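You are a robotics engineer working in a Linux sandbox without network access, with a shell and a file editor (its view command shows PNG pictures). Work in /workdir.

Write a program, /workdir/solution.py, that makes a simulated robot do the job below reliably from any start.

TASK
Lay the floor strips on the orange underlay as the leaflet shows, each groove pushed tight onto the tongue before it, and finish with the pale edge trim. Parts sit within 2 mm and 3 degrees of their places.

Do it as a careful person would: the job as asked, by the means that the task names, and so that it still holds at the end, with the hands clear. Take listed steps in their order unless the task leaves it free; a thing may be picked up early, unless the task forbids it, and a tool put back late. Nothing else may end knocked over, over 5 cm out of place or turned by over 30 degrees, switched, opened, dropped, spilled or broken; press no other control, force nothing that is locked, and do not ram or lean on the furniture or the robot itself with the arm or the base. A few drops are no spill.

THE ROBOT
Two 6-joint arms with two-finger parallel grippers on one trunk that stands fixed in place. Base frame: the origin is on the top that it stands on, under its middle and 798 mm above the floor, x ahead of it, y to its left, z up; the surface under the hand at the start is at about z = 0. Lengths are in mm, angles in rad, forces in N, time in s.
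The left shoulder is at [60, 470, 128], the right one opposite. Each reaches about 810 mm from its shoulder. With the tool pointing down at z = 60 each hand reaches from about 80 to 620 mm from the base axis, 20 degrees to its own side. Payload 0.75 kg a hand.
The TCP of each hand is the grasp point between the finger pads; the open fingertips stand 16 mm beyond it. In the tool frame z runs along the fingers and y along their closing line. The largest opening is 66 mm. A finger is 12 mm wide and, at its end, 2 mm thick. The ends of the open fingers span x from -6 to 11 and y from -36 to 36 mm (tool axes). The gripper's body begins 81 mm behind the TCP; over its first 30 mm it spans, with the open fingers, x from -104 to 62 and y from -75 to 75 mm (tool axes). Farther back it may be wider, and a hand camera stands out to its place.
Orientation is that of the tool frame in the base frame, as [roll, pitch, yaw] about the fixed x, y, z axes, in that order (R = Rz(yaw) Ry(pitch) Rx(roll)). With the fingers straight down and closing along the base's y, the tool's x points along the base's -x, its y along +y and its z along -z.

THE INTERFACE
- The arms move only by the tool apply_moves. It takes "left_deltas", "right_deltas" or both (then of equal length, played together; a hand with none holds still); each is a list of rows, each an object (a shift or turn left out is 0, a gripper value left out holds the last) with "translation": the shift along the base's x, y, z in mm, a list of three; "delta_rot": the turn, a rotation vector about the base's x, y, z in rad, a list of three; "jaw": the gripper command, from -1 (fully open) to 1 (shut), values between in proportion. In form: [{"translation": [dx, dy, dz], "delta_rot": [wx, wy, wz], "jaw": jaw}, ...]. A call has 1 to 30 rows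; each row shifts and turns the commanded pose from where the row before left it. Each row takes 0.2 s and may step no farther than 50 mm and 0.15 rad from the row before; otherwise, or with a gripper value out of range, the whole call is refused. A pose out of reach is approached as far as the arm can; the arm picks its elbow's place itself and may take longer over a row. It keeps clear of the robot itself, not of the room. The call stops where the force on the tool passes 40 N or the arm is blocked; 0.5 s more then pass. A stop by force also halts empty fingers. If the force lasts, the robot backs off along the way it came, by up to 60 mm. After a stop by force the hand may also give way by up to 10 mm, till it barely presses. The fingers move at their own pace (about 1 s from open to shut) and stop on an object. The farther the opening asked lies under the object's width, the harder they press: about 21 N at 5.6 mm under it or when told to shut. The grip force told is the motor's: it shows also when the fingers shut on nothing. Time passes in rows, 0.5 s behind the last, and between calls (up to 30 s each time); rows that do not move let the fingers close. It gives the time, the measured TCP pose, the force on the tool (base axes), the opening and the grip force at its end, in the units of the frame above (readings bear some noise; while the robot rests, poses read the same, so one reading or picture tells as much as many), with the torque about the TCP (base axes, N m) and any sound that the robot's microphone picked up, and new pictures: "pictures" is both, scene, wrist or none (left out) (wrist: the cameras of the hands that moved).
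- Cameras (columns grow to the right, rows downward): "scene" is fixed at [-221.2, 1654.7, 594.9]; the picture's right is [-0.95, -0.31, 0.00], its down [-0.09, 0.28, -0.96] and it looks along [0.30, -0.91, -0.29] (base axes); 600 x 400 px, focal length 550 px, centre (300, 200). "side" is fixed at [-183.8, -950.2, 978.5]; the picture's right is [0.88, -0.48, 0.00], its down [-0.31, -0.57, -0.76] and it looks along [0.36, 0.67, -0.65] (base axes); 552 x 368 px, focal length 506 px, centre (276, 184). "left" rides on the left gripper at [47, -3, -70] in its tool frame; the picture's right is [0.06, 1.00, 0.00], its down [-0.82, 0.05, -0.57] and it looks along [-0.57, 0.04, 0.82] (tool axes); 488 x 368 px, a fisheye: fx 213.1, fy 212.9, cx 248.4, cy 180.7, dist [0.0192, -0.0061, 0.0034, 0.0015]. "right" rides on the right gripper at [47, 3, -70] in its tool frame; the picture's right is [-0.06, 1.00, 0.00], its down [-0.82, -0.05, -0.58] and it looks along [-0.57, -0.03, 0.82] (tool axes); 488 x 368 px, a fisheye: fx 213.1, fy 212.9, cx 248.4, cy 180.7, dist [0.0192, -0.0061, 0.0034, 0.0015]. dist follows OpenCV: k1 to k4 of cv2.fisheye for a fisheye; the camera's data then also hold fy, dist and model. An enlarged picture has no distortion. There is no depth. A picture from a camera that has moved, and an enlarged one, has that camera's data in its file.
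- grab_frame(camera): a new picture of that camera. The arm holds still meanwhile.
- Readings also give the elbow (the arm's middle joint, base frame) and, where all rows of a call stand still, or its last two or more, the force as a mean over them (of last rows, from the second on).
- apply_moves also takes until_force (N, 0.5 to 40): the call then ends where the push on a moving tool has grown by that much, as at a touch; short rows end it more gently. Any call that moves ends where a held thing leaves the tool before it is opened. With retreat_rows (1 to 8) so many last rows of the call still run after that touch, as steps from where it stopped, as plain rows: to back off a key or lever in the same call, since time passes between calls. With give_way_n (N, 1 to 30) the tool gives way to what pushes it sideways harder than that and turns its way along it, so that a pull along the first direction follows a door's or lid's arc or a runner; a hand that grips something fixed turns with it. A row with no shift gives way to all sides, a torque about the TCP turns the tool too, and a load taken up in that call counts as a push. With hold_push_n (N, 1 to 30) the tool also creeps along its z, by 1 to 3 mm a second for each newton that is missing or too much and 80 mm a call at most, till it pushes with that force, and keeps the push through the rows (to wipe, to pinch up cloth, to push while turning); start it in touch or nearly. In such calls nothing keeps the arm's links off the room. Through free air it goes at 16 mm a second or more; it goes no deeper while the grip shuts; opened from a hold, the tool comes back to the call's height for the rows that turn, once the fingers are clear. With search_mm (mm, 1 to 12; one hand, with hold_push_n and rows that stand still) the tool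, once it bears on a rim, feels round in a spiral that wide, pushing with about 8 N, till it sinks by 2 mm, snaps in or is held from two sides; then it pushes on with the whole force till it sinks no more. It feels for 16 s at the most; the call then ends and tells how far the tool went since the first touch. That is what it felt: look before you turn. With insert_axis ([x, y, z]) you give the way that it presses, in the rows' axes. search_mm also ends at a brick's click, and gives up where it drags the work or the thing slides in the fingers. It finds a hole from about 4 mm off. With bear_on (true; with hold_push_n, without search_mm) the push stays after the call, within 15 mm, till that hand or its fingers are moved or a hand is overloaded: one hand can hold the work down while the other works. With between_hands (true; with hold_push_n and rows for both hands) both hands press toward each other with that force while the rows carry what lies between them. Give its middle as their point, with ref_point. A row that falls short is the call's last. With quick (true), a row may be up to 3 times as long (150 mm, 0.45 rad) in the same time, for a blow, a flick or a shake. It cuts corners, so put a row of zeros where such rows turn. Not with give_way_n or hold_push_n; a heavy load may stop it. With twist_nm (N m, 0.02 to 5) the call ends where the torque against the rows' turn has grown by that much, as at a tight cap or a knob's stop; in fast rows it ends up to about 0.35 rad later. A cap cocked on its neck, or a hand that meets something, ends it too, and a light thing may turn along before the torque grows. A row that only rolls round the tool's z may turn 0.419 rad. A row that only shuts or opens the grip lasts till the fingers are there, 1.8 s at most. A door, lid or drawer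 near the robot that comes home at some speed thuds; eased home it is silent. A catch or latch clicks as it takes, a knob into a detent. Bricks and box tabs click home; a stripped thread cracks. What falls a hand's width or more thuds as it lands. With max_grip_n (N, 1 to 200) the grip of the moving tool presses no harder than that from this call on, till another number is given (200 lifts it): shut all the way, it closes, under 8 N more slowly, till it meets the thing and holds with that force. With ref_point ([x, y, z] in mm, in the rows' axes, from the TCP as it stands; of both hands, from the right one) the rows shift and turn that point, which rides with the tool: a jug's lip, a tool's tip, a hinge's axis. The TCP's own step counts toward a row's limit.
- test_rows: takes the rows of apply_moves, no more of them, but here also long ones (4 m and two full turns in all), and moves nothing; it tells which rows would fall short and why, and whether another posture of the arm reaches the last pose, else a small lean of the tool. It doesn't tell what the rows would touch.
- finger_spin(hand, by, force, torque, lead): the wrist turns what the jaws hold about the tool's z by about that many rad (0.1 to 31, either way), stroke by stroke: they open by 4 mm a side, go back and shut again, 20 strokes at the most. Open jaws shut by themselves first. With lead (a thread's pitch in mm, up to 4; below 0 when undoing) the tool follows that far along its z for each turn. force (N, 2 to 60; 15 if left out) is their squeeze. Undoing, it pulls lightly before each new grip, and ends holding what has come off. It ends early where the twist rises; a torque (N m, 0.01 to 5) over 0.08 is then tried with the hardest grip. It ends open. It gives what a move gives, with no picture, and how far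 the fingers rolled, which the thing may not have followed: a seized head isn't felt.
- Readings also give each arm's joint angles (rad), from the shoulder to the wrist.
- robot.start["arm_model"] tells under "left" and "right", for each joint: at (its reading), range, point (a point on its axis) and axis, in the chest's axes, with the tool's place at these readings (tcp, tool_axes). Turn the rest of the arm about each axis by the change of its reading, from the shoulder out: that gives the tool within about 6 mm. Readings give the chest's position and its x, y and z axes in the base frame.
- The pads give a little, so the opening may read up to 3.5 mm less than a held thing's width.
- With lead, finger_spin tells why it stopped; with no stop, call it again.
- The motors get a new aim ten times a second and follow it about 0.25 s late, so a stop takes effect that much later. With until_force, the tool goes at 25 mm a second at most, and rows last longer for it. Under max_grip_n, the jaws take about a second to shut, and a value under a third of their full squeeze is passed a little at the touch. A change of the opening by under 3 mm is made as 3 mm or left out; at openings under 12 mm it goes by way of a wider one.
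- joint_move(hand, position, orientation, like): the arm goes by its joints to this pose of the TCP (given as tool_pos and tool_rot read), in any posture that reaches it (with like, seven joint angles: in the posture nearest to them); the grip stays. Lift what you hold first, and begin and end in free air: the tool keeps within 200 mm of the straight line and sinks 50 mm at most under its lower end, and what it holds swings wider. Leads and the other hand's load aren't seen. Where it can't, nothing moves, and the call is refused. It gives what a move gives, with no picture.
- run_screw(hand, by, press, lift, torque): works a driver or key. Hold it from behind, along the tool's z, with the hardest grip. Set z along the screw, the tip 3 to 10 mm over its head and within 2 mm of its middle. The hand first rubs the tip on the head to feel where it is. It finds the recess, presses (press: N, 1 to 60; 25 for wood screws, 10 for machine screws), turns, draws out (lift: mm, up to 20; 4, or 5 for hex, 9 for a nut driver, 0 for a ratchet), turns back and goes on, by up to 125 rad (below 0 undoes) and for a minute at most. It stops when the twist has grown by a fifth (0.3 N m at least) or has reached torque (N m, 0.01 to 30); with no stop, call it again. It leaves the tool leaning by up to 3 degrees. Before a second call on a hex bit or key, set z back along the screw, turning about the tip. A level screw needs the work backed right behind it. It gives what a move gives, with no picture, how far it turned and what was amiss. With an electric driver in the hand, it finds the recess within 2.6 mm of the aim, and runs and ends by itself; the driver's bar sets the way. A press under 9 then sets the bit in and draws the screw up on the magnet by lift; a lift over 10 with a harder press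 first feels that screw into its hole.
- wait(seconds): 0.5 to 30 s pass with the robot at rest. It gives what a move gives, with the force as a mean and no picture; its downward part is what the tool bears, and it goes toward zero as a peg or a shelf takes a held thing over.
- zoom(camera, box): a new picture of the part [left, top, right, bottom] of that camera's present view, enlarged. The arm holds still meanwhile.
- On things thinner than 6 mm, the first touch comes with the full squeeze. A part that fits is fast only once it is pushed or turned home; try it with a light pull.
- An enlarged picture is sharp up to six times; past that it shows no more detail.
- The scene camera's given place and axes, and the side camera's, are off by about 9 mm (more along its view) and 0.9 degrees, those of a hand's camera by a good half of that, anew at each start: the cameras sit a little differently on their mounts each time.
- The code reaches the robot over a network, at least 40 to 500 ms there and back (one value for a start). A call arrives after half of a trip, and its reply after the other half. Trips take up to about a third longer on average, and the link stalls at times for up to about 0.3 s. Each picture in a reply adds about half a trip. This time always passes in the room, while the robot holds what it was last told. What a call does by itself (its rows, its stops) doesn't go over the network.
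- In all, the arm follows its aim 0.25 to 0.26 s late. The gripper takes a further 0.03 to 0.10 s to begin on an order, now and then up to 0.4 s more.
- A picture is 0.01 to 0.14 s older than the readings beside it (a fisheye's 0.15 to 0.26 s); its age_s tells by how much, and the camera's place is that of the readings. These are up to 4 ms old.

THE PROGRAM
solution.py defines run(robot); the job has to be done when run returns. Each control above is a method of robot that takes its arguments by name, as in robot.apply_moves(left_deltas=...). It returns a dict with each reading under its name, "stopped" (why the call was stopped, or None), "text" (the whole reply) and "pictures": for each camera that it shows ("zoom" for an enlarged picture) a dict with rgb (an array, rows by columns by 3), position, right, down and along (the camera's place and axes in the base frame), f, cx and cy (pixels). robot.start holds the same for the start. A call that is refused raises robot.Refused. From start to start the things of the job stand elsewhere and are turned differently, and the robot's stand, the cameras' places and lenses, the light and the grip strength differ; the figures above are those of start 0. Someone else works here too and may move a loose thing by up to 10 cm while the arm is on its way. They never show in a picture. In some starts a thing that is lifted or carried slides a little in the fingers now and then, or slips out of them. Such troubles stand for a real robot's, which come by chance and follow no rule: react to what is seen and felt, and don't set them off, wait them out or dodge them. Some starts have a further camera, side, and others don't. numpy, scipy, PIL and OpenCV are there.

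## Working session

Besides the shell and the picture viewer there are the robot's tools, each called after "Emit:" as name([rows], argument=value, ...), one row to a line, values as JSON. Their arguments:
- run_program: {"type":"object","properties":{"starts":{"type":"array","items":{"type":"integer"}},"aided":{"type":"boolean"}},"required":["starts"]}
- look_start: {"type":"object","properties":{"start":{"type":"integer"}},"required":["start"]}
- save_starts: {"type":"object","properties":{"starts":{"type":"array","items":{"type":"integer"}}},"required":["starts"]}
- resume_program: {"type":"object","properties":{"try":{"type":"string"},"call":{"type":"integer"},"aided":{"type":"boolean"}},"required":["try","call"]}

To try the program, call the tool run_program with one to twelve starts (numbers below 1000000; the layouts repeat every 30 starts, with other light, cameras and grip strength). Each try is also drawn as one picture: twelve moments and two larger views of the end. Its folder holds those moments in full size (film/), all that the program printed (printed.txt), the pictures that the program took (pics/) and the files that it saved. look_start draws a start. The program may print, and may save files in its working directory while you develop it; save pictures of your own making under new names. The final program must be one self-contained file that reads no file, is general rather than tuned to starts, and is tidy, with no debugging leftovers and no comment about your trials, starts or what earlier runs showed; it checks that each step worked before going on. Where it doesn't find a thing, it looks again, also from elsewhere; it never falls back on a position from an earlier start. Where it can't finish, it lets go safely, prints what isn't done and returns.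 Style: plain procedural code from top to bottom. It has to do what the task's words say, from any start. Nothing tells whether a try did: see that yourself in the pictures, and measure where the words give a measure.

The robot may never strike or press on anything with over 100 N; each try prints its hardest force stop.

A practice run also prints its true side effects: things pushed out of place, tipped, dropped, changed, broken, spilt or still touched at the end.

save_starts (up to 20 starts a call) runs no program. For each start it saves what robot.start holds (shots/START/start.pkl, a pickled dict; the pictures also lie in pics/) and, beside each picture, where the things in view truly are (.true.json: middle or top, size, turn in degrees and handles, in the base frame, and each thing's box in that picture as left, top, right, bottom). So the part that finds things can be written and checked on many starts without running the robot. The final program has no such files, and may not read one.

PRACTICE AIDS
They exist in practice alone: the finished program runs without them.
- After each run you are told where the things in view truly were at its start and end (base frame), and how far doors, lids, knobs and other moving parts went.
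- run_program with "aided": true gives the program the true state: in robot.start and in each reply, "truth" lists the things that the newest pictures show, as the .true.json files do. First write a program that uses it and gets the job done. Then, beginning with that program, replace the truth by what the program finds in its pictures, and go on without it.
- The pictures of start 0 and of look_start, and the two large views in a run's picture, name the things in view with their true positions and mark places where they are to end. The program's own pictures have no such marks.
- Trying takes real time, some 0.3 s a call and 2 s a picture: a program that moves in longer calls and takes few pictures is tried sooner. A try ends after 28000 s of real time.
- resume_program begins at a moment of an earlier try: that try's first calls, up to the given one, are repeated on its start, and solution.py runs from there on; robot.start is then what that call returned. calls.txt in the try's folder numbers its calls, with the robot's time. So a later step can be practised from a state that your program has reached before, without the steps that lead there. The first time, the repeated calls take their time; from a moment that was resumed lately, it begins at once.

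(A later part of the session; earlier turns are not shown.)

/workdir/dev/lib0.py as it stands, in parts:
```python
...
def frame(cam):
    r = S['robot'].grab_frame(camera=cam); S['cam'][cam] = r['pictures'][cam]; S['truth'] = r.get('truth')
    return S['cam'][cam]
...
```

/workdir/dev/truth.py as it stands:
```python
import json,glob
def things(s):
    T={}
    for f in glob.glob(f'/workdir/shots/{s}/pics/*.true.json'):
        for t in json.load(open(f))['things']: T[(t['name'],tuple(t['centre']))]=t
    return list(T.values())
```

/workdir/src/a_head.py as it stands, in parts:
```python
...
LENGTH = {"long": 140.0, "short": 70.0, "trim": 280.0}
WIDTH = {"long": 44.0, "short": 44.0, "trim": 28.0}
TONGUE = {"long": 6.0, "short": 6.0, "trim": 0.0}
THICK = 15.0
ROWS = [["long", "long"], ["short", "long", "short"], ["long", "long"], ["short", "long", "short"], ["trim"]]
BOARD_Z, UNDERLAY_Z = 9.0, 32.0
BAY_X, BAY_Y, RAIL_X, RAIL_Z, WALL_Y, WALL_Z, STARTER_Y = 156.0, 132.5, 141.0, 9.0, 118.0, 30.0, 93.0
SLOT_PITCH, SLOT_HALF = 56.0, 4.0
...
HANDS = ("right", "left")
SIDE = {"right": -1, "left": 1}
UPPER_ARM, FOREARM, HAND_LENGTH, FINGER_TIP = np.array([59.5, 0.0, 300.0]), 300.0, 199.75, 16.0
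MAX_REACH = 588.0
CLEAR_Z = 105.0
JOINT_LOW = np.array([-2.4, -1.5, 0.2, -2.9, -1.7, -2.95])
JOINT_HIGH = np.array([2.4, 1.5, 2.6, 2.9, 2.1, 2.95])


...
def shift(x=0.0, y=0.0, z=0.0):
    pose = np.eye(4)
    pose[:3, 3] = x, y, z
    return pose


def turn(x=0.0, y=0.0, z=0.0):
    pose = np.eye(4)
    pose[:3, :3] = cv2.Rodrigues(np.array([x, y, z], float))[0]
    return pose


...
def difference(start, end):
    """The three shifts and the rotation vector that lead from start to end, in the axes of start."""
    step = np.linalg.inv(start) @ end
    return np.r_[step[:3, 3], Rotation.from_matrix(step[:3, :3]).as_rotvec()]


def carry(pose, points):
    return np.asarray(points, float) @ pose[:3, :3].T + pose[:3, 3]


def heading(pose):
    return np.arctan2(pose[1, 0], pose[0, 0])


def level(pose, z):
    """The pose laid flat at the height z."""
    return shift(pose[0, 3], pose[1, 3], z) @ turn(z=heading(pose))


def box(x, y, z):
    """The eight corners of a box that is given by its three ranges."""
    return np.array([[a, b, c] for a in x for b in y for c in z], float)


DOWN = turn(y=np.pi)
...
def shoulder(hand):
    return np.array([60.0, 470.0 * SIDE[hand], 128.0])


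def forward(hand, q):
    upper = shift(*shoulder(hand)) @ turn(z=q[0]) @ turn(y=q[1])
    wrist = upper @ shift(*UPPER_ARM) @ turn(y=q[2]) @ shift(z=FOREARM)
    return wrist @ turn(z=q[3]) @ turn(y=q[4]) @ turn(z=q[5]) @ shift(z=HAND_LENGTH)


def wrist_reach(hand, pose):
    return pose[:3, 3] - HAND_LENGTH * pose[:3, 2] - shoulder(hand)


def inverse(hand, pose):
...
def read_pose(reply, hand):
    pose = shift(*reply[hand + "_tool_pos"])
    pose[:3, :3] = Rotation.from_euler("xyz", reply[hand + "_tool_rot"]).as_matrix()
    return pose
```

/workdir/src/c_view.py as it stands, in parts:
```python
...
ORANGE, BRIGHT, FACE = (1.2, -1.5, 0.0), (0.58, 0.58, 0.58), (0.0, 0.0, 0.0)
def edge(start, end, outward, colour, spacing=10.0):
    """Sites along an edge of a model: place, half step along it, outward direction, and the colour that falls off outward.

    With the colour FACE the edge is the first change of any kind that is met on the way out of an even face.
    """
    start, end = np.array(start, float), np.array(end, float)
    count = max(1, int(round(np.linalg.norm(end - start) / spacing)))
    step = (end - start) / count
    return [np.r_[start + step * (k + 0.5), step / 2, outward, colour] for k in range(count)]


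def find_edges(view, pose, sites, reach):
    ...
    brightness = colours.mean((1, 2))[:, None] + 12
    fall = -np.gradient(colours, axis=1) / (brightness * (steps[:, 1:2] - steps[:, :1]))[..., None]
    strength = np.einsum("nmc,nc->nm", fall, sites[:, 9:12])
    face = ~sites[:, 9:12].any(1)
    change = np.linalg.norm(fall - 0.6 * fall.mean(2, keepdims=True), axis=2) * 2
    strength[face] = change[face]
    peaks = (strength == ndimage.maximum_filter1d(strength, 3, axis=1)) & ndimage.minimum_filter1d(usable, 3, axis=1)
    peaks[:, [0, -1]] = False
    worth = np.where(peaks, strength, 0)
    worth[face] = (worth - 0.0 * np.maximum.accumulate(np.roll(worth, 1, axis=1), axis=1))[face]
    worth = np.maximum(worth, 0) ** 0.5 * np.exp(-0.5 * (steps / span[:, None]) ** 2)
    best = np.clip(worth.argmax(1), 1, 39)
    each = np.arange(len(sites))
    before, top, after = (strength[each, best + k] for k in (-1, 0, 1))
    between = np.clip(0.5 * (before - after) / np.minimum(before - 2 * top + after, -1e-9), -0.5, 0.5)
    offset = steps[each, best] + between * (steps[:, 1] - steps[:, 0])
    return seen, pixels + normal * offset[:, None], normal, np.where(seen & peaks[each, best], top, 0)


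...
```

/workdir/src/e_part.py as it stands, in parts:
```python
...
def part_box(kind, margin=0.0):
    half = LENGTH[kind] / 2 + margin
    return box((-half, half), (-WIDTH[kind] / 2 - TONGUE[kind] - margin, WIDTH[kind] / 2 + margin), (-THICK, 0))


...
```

View /workdir/v1.png

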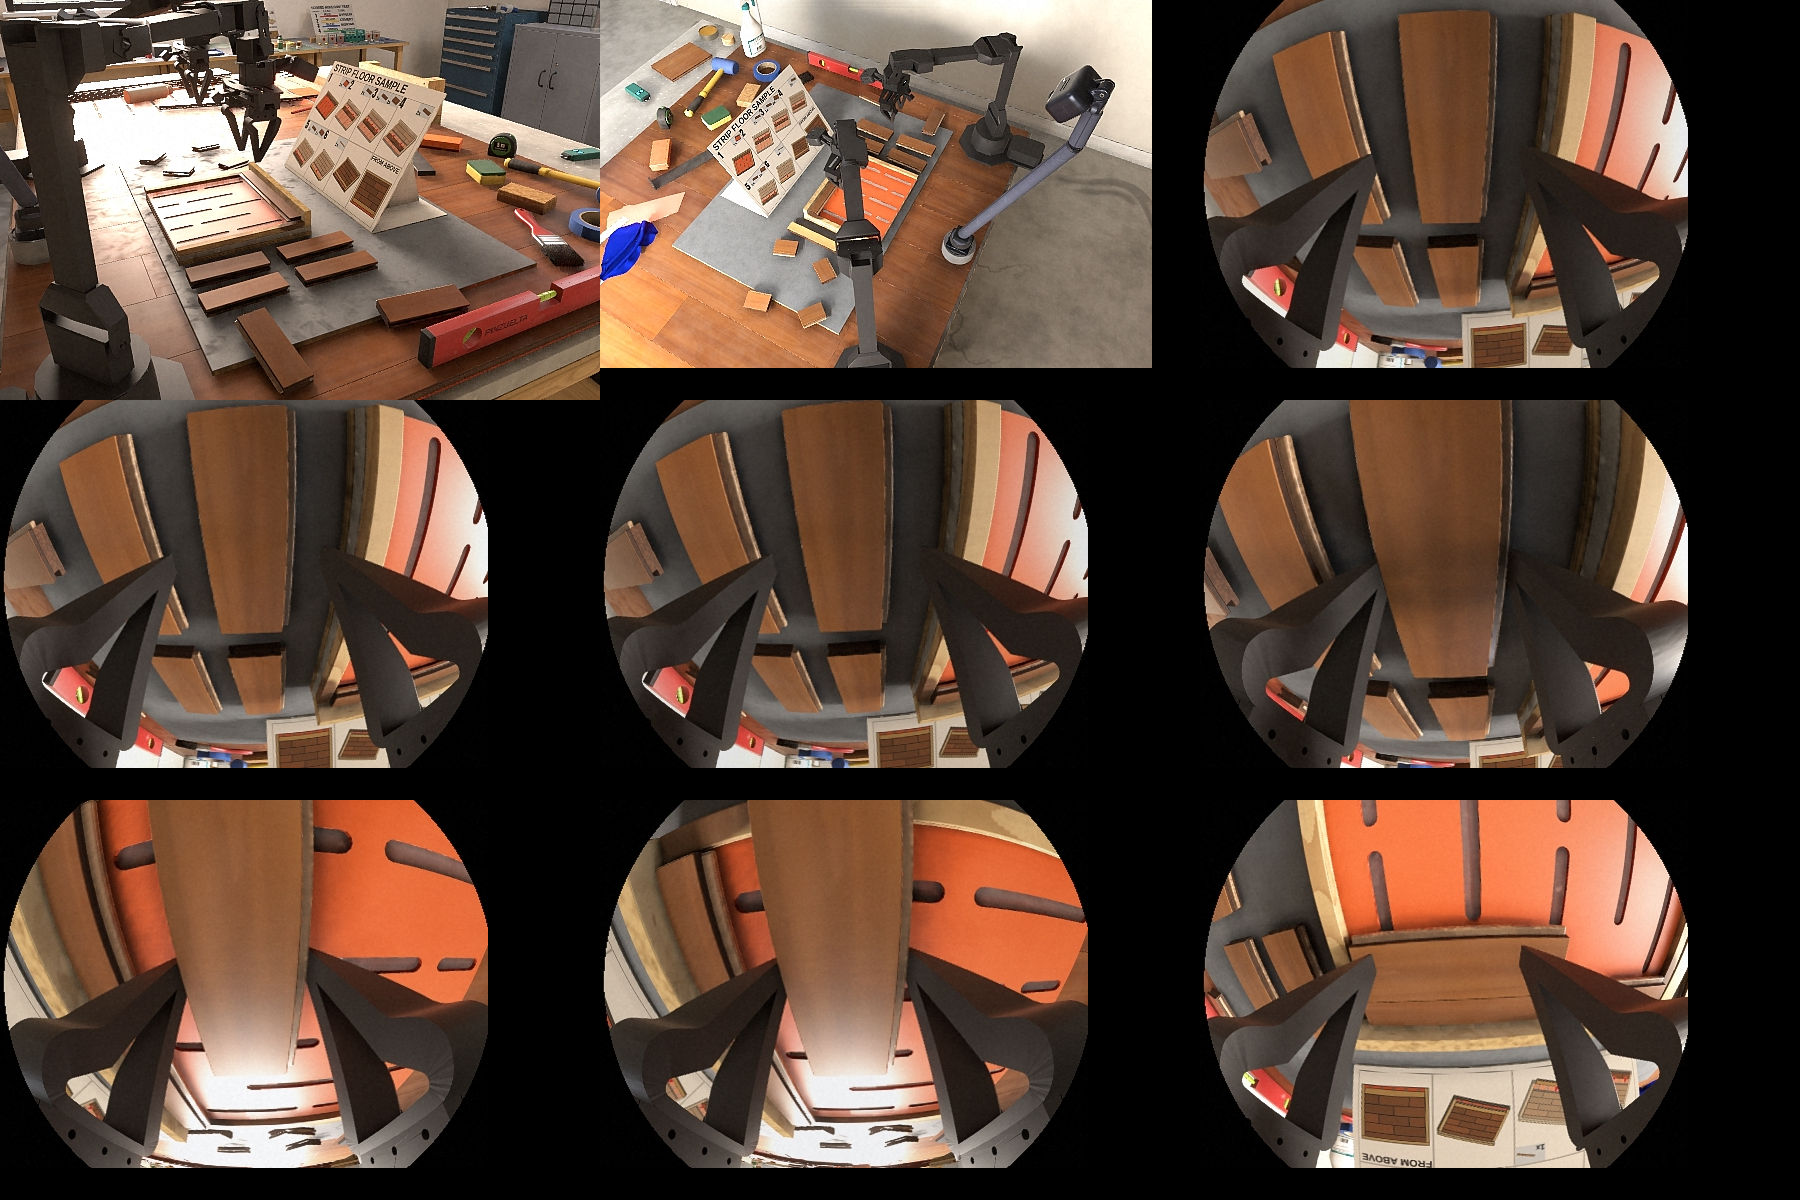

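```bash
cd /workdir && python3 - <<'EOF'
import re
p='src/a_head.py'; s=open(p).read()
s=s.replace('WIDTH = {"long": 44.0, "short": 44.0, "trim": 28.0}','WIDTH = {"long": 45.0, "short": 45.0, "trim": 28.0}')
s=s.replace('TONGUE = {"long": 6.0, "short": 6.0, "trim": 0.0}','TONGUE = {"long": 5.0, "short": 5.0, "trim": 0.0}')
s=s.replace('118.0, 30.0, 93.0','118.0, 30.0, 92.0')
s=s.replace('''CLEAR_Z = 105.0
JOINT_LOW = np.array([-2.4, -1.5, 0.2, -2.9, -1.7, -2.95])
JOINT_HIGH = np.array([2.4, 1.5, 2.6, 2.9, 2.1, 2.95])
''','''JOINT_LOW = np.array([-2.4, -1.4, 0.2, -1.4, 0.3, -2.85])
JOINT_HIGH = np.array([2.4, 1.4, 2.55, 1.4, 2.05, 2.85])

# The way of working.
CLEAR_Z = 98.0      # the height of the TCP on its way
SET_BACK = 18.0     # how far before its place a part is set down, to leave room for the finger
WORK_X = 590.0      # the far end of the work area
TRUNK = 75.0        # the room left round the robot's own axis
''')
open(p,'w').write(s)
p='src/c_view.py'; s=open(p).read()
s=s.replace('''    worth = np.where(peaks, strength, 0)
    worth[face] = (worth - 0.0 * np.maximum.accumulate(np.roll(worth, 1, axis=1), axis=1))[face]
    worth = np.maximum(worth, 0) ** 0.5 * np.exp(-0.5 * (steps / span[:, None]) ** 2)
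''','''    worth = np.sqrt(np.maximum(strength * peaks, 0)) * np.exp(-0.5 * (steps / span[:, None]) ** 2)
''')
s=s.replace("With the colour FACE the edge is the first change of any kind that is met on the way out of an even face.","With the colour FACE a change of any kind counts.")
open(p,'w').write(s)
EOF
cat > src/b_move.py <<'EOF'
# ---------------------------------------------------------------- moving the arms

def joints(job, hand):
    """The true joint angles."""
    return inverse(hand, read_pose(job["reply"], hand)) + job["arms"][hand]["offsets"]


def tool(job, hand):
    """The true pose of the TCP."""
    return forward(hand, joints(job, hand))


def opening(job, hand):
    return job["reply"][hand + "_opening"]


def reachable(hand, pose):
    if np.linalg.norm(wrist_reach(hand, pose)) > MAX_REACH:
        return False
    q = inverse(hand, pose)
    return bool(((q > JOINT_LOW) & (q < JOINT_HIGH)).all())


def drawn_in(hand, pose):
    """The pose, shifted toward the shoulder if it lies too far from it."""
    x, y, z = wrist_reach(hand, pose)
    excess = max(1 - np.sqrt((MAX_REACH + 4) ** 2 - z ** 2) / np.hypot(x, y), 0)
    return shift(-excess * x, -excess * y) @ pose


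def raised(pose, z=CLEAR_Z):
    """The pose, lifted to the height z if it is lower."""
    return shift(z=max(z - pose[2, 3], 0)) @ pose


def path(hand, start, goal, step):
    """Poses from start to goal, step mm apart.  The hand turns about the vertical, so what it holds stays level."""
    change = inverse(hand, goal) - inverse(hand, start)
    spin = heading(goal) - heading(start)
    spin += 2 * np.pi * round((change[0] - change[5] - spin) / (2 * np.pi))
    lean = difference(turn(z=spin) @ start, goal)[3:]
    way = goal[:3, 3] - start[:3, 3]
    count = int(max(np.linalg.norm(way) / step, np.hypot(spin, np.linalg.norm(lean)) / 0.13)) + 1
    return [drawn_in(hand, shift(*start[:3, 3] + share * way) @ turn(z=share * spin) @ shift(*-start[:3, 3]) @ start @ turn(*share * lean))
            for share in np.linspace(0, 1, count + 1)[1:]]


def slack(q):
    """How far each joint sags from its command, and how far friction lets it trail on either side of that."""
    upper, fore = turn(y=q[1])[:3, :3], turn(y=q[1] + q[2])[:3, :3]
    wrist = fore @ turn(z=q[3])[:3, :3]
    fingers = (wrist @ turn(y=q[4])[:3, :3])[:, 2]
    lever = (1.8 * (upper @ UPPER_ARM)[0] + FOREARM * fore[0, 2] + 60 * fingers[0]) / 600
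    moment = np.cross(fingers, [0, 0, -1])
    sag = np.array([0, 3 + 19 * lever, 3, 9 * moment @ fore[:, 2], 3 + 6 * moment @ wrist[:, 1], 0])
    return sag / 1000, np.array([3.5, 10 + 10.5 * abs(lever), 10, 3, 5, 4.5]) / 1000


def play(job, hand, rows):
    """Plays rows; tells whether they all ran.  After a stop the commanded pose is no longer known exactly."""
    for first in range(0, len(rows), 30):
        job["reply"] = job["robot"].apply_moves(**{hand + "_deltas": rows[first:first + 30]})
        if job["reply"]["stopped"] or "out of reach" in job["reply"]["text"]:
            job["arms"][hand].update(command=read_pose(job["reply"], hand), goal=tool(job, hand), known=False)
            return False
    return True


def jaw_for(width):
    return float(np.clip(1 - width / 33.0, -1, 1))


def set_jaws(job, hand, width):
    play(job, hand, [{"jaw": jaw_for(width)}])


def swing(job, hand, goal):
    """Goes through free air by the joints, which also makes the commanded pose known."""
    arm = job["arms"][hand]
    command = forward(hand, inverse(hand, goal) - arm["offsets"])
    job["reply"] = job["robot"].joint_move(hand=hand, position=command[:3, 3].tolist(), like=job["reply"][hand + "_joint angles"],
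                                           orientation=Rotation.from_matrix(command[:3, :3]).as_euler("xyz").tolist())
    arm.update(command=command, goal=goal, known=True)


def move(job, hand, goal, step=35.0, touching=False, width=None):
    """Goes straight to a true pose, leading each joint by what its sag and friction take; tells whether the move ran.

    A move that may touch something goes on from the last goal; a free one corrects and learns from what is read.
    """
    arm = job["arms"][hand]
    start = arm["goal"] if touching else tool(job, hand)
    poses = path(hand, start, goal, step)
    rows, before = [], inverse(hand, start)
    for pose in poses:
        q = inverse(hand, pose)
        way = np.clip((q - before) * len(poses) / 0.002, -1, 1)
        sag, friction = slack(q)
        lead = way * friction - sag + arm["lead"][0] * (1 - way) / 2 + arm["lead"][1] * (1 + way) / 2
        command = forward(hand, q + lead - arm["offsets"])
        translation = command[:3, 3] - arm["command"][:3, 3]
        rotation = Rotation.from_matrix(command[:3, :3] @ arm["command"][:3, :3].T).as_rotvec()
        count = int(max(np.linalg.norm(translation) / 49.5, np.linalg.norm(rotation) / 0.149)) + 1
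        rows += [{"translation": (translation / count).tolist(), "delta_rot": (rotation / count).tolist()} for _ in range(count)]
        arm["command"], before = command, q
    if width is not None:
        rows[0]["jaw"] = jaw_for(width)
        rows += [{}] * int(max(abs(width - opening(job, hand)) / 13 - len(rows), 0))
    arm["goal"] = poses[-1]
    if not play(job, hand, rows + [{}] * (not touching)):
        return False
    if arm["known"] and not touching:
        miss = np.clip(before - joints(job, hand), -0.006, 0.006)
        arm["lead"] = np.clip(arm["lead"] + 0.4 * miss * np.array([way == -1, way == 1]), -0.015, 0.015)
    return True


def shove(job, hand, direction, free, limit, lag=4.0):
    """Moves along a direction, past the first free mm in short steps, till the hand trails by lag; tells whether it was held up."""
    start = job["arms"][hand]["goal"]
    trailing = (start - tool(job, hand))[:3, 3] @ direction
    for distance in np.arange(free, limit + lag, 2.5):
        goal = shift(*direction * distance) @ start
        if not move(job, hand, goal, 6, touching=True):
            return False
        if (goal - tool(job, hand))[:3, 3] @ direction > lag + np.clip(trailing, 0, 2):
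            return True
    return False


def rise(job, hand):
    return tool(job, hand)[2, 3] > CLEAR_Z - 12 or move(job, hand, raised(tool(job, hand)), 20)


def park(job, hand):
    """Takes a hand up and out to its own side."""
    rise(job, hand)
    swing(job, hand, shift(270, 400 * SIDE[hand], 220) @ DOWN)
    job["arms"][hand]["parked"] = True


def travel(job, hand, goal, width=None):
    """Goes up, over and down to a pose, with the other hand out of the way; tells whether it got there."""
    for other in HANDS:
        if other != hand and not job["arms"][other]["parked"]:
            park(job, other)
    job["arms"][hand]["parked"] = False
    if not rise(job, hand):
        return False
    if not job["arms"][hand]["known"]:
        swing(job, hand, drawn_in(hand, raised(tool(job, hand), CLEAR_Z + 20)))
    if goal[2, 3] < CLEAR_Z - 12:
        return move(job, hand, raised(goal), width=width) and move(job, hand, goal, 20)
    return move(job, hand, goal, width=width)


EOF
cat > src/f_plan.py <<'EOF'
# ---------------------------------------------------------------- planning

def places():
    """Where the parts belong, in the bay's frame and in the order of laying."""
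    found, y = [], STARTER_Y
    for number, row in enumerate(ROWS):
        x = -LENGTH["trim"] / 2
        for index, kind in enumerate(row):
            found.append({"kind": kind, "pose": shift(x + LENGTH[kind] / 2, y - WIDTH[kind] / 2, THICK), "row": number + 1,
                          "first": index == 0, "last": index == len(row) - 1, "front": y - TONGUE["long"]})
            x += LENGTH[kind]
        y -= WIDTH[row[0]]
    return found


def bodies(job, but=None):
    """What stands in the work area, as poses with the corners of a box."""
    found = [(job["bay"], box(x, y, (-UNDERLAY_Z, z))) for x, y, z in (
        ((-BAY_X, BAY_X), (-BAY_Y, BAY_Y), 0), ((-BAY_X, BAY_X), (WALL_Y, BAY_Y), WALL_Z),
        ((-RAIL_X, RAIL_X), (STARTER_Y - TONGUE["long"], WALL_Y), THICK),
        ((-BAY_X, -RAIL_X), (-BAY_Y, BAY_Y), RAIL_Z), ((RAIL_X, BAY_X), (-BAY_Y, BAY_Y), RAIL_Z))]
    found += [(job["bay"] @ place["pose"], part_box(place["kind"])) for place in job["laid"]]
    return found + [(part["pose"], part_box(part["kind"])) for part in job["loose"] if part is not but]


def hand_points(width):
    """Points on the fingers and the gripper's body, in the tool's frame."""
    points = [(x, side * y, FINGER_TIP - height) for height in (2, 8, 14, 22, 32, 44, 56, 75) for side in (-1, 1)
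              for x in (-6 - 0.3 * height, 6 + 0.15 * height) for y in (width / 2, width / 2 + 4 + 0.41 * height)]
    return np.array(points + [(x, y, -81) for x in (-104, -50, 0, 62) for y in (-75, -25, 25, 75)] + [(70, 0, -58)], float)


def crowding(points, obstacles):
    """How deep points reach into obstacles, past the end of the work area and toward the trunk, in all."""
    depth = max((points[:, 0] - 0.5 * points[:, 2]).max() - WORK_X, 0) / 4 + max(TRUNK - np.hypot(*points.T[:2]).min(), 0) / 4
    for pose, corners in obstacles:
        local = (points - pose[:3, 3]) @ pose[:3, :3]
        depth += max(np.minimum(local - corners[0], corners[-1] - local).min(1).max(), 0)
    return depth


def strain(hand, pose, width, obstacles):
    """The cost of working at a pose and of coming down on it; infinite if the arm can't."""
    if not (reachable(hand, pose) and reachable(hand, shift(z=25) @ pose)):
        return np.inf
    stretch = max(np.linalg.norm(wrist_reach(hand, pose)) - 540, 0) / 30
    return stretch ** 2 + crowding(carry(pose, hand_points(width)), obstacles)


def open_width(kind):
    return WIDTH[kind] + TONGUE[kind] + 12


def fingertips(way, lean):
    """The pose of the TCP when the lower corner of the fingertips is level with the origin."""
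    return shift(z=4 * abs(np.sin(lean))) @ turn(z=way) @ turn(y=lean) @ DOWN @ shift(z=-FINGER_TIP)


def grips(kind):
    """The ways to hold a part by its long sides, as a cost and the pose of the TCP in the part's frame."""
    return [(20 * lean ** 2 + abs(x) / 12, shift(x, -TONGUE[kind] / 2, 1 - THICK) @ fingertips(way, lean))
            for x in {"short": (0, -12, 12), "long": (0, -30, 30), "trim": (0, -45, 45)}[kind]
            for way in (0, np.pi) for lean in (0, -0.15, 0.15, -0.3, 0.3, -0.45)]


def best_push(job, hand, place):
    """The cost and, in the part's frame, the pose in which shut fingers touch the middle of its front."""
    kind, obstacles = place["kind"], bodies(job)
    touch = shift(0, -WIDTH[kind] / 2 - TONGUE[kind] - 4.5, (3.5 if TONGUE[kind] else 7.0) - THICK)
    options = [(10 * lean ** 2, touch @ fingertips(way, lean)) for way in (0, np.pi) for lean in np.arange(-0.5, 0.41, 0.1)]
    return min(((cost + sum(strain(hand, job["bay"] @ place["pose"] @ shift(y=y) @ pose, 0, obstacles) for y in (-SET_BACK - 8, 6)) / 2, pose)
                for cost, pose in options), key=lambda option: option[0])


def entry(place):
    """The pose, in the bay's frame, in which a part is lowered beside the rail or its neighbour.

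    The last part of a row is tipped, so that its far end clears the other rail.
    """
    half = LENGTH[place["kind"]] / 2
    near = 2.5 if place["first"] else 5.0
    far = RAIL_Z + 3.5 if place["last"] else near
    return place["pose"] @ shift(6, -SET_BACK, (near + far) / 2) @ turn(y=(near - far) / (2 * half))


def laying_costs(job, hand, place):
    """For each grip, the cost of laying a part with it and pushing it home."""
    push, obstacles = best_push(job, hand, place)[0], bodies(job)
    poses = entry(place), place["pose"] @ shift(-8, -SET_BACK)
    return np.array([push + cost + sum(strain(hand, job["bay"] @ pose @ grip, open_width(place["kind"]) - 5, obstacles) for pose in poses) / 2
                     for cost, grip in grips(place["kind"])])


def holding_costs(hand, kind, pose, obstacles):
    """For each grip, the cost of taking a part up from a pose or putting it down there."""
    return np.array([strain(hand, pose @ grip, open_width(kind), obstacles) for _, grip in grips(kind)])


def resting_places(job, part, place):
    """Poses in the bay's frame where a part can lie for a while: on the bare underlay or on the finished rows."""
    kind, obstacles = part["kind"], bodies(job, part)
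    outline = np.concatenate([np.linspace(part_box(kind, 8)[k], part_box(kind, 8)[k + 4], 15) for k in (0, 2)]) + (0, 0, 1)
    found = []
    for x in (-80, -40, 0, 40, 80):
        for y in (-90, -60, -30, 0, 30, 60):
            for angle in np.arange(4) * np.pi / 2:
                on_rows = y - 28 > place["front"]
                pose = shift(x, y, THICK * (1 + on_rows)) @ turn(z=angle)
                if crowding(carry(job["bay"] @ pose, outline), obstacles) == 0:
                    found.append(pose)
    return found


def plan(job, part, place):
    """Chooses how to bring a part toward its place: (hand, grip, resting place or None if it is laid at once), or None."""
    kind, obstacles = part["kind"], bodies(job, part)
    others = dict(job, loose=[other for other in job["loose"] if other is not part])
    taking = {hand: holding_costs(hand, kind, part["pose"], obstacles) for hand in HANDS}
    laying = {hand: laying_costs(others, hand, place) for hand in HANDS}
    options = [(taking[hand] + laying[hand], hand, None) for hand in HANDS]
    if min(costs.min() for costs, _, _ in options) > 12:
        awkward = np.array([cost for cost, _ in grips(kind)])
        for spot in resting_places(job, part, place):
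            resting = {hand: holding_costs(hand, kind, job["bay"] @ spot, obstacles) for hand in HANDS}
            onward = min((resting[hand] + laying[hand]).min() for hand in HANDS)
            options += [(taking[hand] + awkward + resting[hand] + onward + 10, hand, spot) for hand in HANDS]
    costs, hand, spot = min(options, key=lambda option: option[0].min())
    return (hand, grips(kind)[costs.argmin()][1], spot) if np.isfinite(costs.min()) else None


def viewpoint(hand, target, distance, yaws):
    """A pose in which the fingers point at a target from above, or from as steeply as the arm's reach allows."""
    x, y = (shoulder(hand) - target)[:2] / np.linalg.norm((shoulder(hand) - target)[:2])
    options = [(abs(slant), shift(*target) @ turn(-y * slant, x * slant) @ turn(z=yaw) @ DOWN @ shift(z=-distance))
               for slant in np.arange(-0.3, 0.8, 0.05) for yaw in yaws]
    options = [(20 * slant + crowding(carry(pose, hand_points(66)), []), pose) for slant, pose in options if reachable(hand, pose)]
    return min(options, key=lambda option: option[0])[1] if options else None


def nearer_hand(pose):
    return "left" if pose[1, 3] > 0 else "right"


EOF
cat > dev/t7.py <<'EOF'
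import sys,time; sys.path.insert(0,'/workdir/dev')
for f in ("a_head","b_move","c_view","d_bay","e_part","f_plan"): exec(open(f'/workdir/src/{f}.py').read())
from truth import things
np.set_printoptions(precision=2,suppress=True,linewidth=200)
def kind_of(t): return 'trim' if 'trim' in t['name'] else t['name'].split()[0]
def ppose(t):
    k=kind_of(t); return shift(*t['centre'])@turn(z=np.radians(t['yaw']-90))@shift(0,TONGUE[k]/2,7.5)
for s in map(int,sys.argv[1:]):
    T=things(s);b=[t for t in T if 'bay' in t['name']][0]
    job=dict(bay=shift(*b['centre'][:2],32)@turn(z=np.radians(b['yaw'])),laid=[],loose=[dict(kind=kind_of(t),pose=ppose(t)) for t in T if 'strip' in t['name'] or 'trim' in t['name']])
    o=[];t0=time.time()
    for pl in places():
        c=[p for p in job['loose'] if p['kind']==pl['kind']]
        if not c: o.append('none');continue
        part=min(c,key=lambda p:holding_costs(nearer_hand(p['pose']),p['kind'],p['pose'],bodies(job,p)).min());txt=''
        for k in range(3):
            r=plan(job,part,pl)
            if r is None: txt+='FAIL';break
            h,g,spot=r
            cr=crowding(carry(part['pose']@g,hand_points(open_width(part['kind']))),bodies(job,part))
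            txt+='%s%d'%(h[0],round(np.degrees(np.arccos(-g[2,2]))))+('!%d'%cr if cr>1 else '')
            if spot is None: break
            txt+='>' if spot[2,3]<20 else '^';part['pose']=job['bay']@spot
        job['loose']=[p for p in job['loose'] if p is not part];job['laid'].append(pl);o.append(txt)
    print(s,b['centre'][:2],b['yaw'],*o,'%.0fs'%(time.time()-t0),flush=True)
EOF
(python3 dev/t7.py 0 1 2 3 4 5 7 8 9 10 & python3 dev/t7.py 11 12 13 15 16 18 21 23 26 27; wait) | sort -n
```

```text
0 [318.0, 24.0] -82.0 r26!1 r0 l0 r9 l17 r17 r0 l0 r0 l9 l0 1s
1 [396.0, -2.0] 179.0 r9 r0 FAIL r9 l0 r0^l17 r9 l17 r0^l0 l0 l0 2s
2 [351.0, -30.0] -90.0 r17 r0 l0 r0 l0>r0 r9 r0 l0 r0 l17 l0 1s
3 [351.0, -80.0] -90.0 r9 r0 l0 r0 l0>r0 r0 r0 l0 r0 l9^r9 l9 2s
4 [375.0, -10.0] -5.0 r9 r0>l9 l0 r9 l9>r17 r0 r9 l0^r0 r0 l0^r0 l0^r0 4s
5 [312.0, 46.0] -83.0 r26 r9 l0 r9 l9 r17 r0 l0 r0 l0!1 l0 1s
7 [350.0, -30.0] -90.0 r17 r0 l0 r0 l0>r0 r9 r0 l0 r0 l17 l0 1s
8 [285.0, -24.0] -5.0 r0 r9 l0 r0 l17 r0 r0 l0^r0 r0 l0^r0 l0^r0 4s
9 [293.0, -58.0] -179.0 r0!1 r0 l0>r0 r0 l0 r0 r17 l9 r0 l0 l0 2s
10 [307.0, -58.0] -6.0 r0 r9 l0 r0 l17>r0 r0 r0 l0^r0 r0 l0^r0 l0^r0 4s
11 [291.0, -37.0] 4.0 r0 r9 l0 r0 l9>r9 r0 r0 l0^r0 r0 l0^r0 l0^r0 4s
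12 [351.0, 20.0] -90.0 r26 r0 l0 r9 l17 r17 r0 l0 r0 l9 l0 1s
13 [350.0, -30.0] -90.0 r17 r0 l0 r0 l0>r0 r9 r0 l0 r0 l17 l0 2s
15 [350.0, -130.0] -90.0 r0 r0 l9 r0 l9>r0 r0 r0 l0 r0 l17^r0 l17 2s
16 [350.0, -30.0] -90.0 r17 r0 l0 r0 l0>r0 r9 r0 l0 r0 l17 l0 1s
18 [350.0, -80.0] -90.0 r9 r0 l0 r0 l0>r0 r0 r0 l0 r0 l9^r9 l9 2s
21 [350.0, -30.0] -90.0 r17 r0 l0 r0 l0>r0 r9 r0 l9 r0 l17 l0 1s
23 [376.0, -21.0] -171.0 r9 r0 l0>r26 r0 l0 r0^l17 r0 l9 r0^l9 l0 l0 3s
26 [350.0, -30.0] -90.0 r17 r0 l0 r0 l0>r0 r9 r0 l0 r0 l17 l0 1s
27 [306.0, -29.0] 165.0 r0 r0 l0>r0 r9 l0 r0^l9 r0 l9 r0^l0 l0 l0 3s
```

```bash
cd /workdir && python3 - <<'EOF'
p='src/f_plan.py'; s=open(p).read()
a=s.index('def best_push'); b=s.index('def entry')
s=s[:a]+'''def best_push(job, hand, place):
    """The cost and, in the part's frame, the pose in which shut fingers touch the middle of its front."""
    kind, obstacles = place["kind"], bodies(job)
    options = []
    for roll in (0, 0.2, 0.4, -0.2):
        touch = shift(0, -WIDTH[kind] / 2 - TONGUE[kind] - 2 - 7 * np.tan(TAPER - roll), (3.5 if TONGUE[kind] else 6.0) - THICK) @ turn(x=roll)
        for pose, lean in [(touch @ fingertips(way, lean), lean) for way in (0, np.pi) for lean in (0, -0.15, 0.15, -0.3, 0.3, -0.45)]:
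            effort = sum(strain(hand, job["bay"] @ place["pose"] @ shift(y=y) @ pose, 0, obstacles) for y in (-SET_BACK - 8, 6)) / 2
            options.append((effort + 10 * lean ** 2 + 10 * roll ** 2 + (roll < 0), pose))
    return min(options, key=lambda option: option[0])


def pusher(job, hand, place):
    """The cost, hand and pose for pushing a part home that this hand has laid."""
    options = [(cost + 8 * (other != hand), other, pose) for other in HANDS for cost, pose in [best_push(job, other, place)]]
    return min(options, key=lambda option: option[0])


'''+s[b:]
s=s.replace("push, obstacles = best_push(job, hand, place)[0], bodies(job)","push, obstacles = pusher(job, hand, place)[0], bodies(job)")
s=s.replace("for way in (0, np.pi) for lean in (0, -0.15, 0.15, -0.3, 0.3, -0.45)]\n\n\ndef best_push","for way in (0, np.pi) for lean in (0, -0.15, 0.15, -0.3, 0.3, -0.43, -0.55)]\n\n\ndef best_push")
s=s.replace("width / 2 + 4 + 0.41 * height","width / 2 + 4 + np.tan(TAPER) * height")
open(p,'w').write(s)
p='src/a_head.py'; s=open(p).read()
s=s.replace("MAX_REACH = 588.0","TAPER = 0.39        # the slope of a finger's back\nMAX_REACH = 588.0")
open(p,'w').write(s)
EOF
sed -i "s/if spot is None: break/if spot is None: txt+='P' if pusher(job,h,pl)[1]!=h else '';break/" dev/t7.py
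(python3 dev/t7.py 0 1 2 4 5 & python3 dev/t7.py 9 12 15 23 27; wait) | sort -n
```

```text
0 [318.0, 24.0] -82.0 r32 r0 l0 r9 l17 r17 r0 l0 r0 l9 l0 2s
1 [396.0, -2.0] 179.0 r9 r0 l32 r9 l0 r0^l17 r9 l17 r0^l0 l0 l0 3s
2 [351.0, -30.0] -90.0 r17 r0 l0 r0 l32 r9 r0 l0 r0 l17 l0 2s
4 [375.0, -10.0] -5.0 r9 r0>l9 l0 r9 l25P r0 r9 l17 r0 l0^r0 l0^r0 5s
5 [312.0, 46.0] -83.0 r25 r9 l0 r9 l9 r17 r0 l0 r0 l0!1 l0 2s
9 [293.0, -58.0] -179.0 r0!1 r0 l0>r0 r0 l0 r0 r17 l9 r0 l0 l0 3s
12 [351.0, 20.0] -90.0 r25 r0 l0 r9 l17 r17 r0 l0 r0 l9 l0 2s
15 [350.0, -130.0] -90.0 r0 r0 l9 r0 l9>r0 r0 r0 l0 r0 l17^r0 l17 3s
23 [376.0, -21.0] -171.0 r9 r0 l0>r25 r0 l0 r25 r0 l9 r0^l9 l0 l0 3s
27 [306.0, -29.0] 165.0 r0 r0 l0>r0 r9 l0 r9 r0 l9 r0^l0 l0 l0 4s
```

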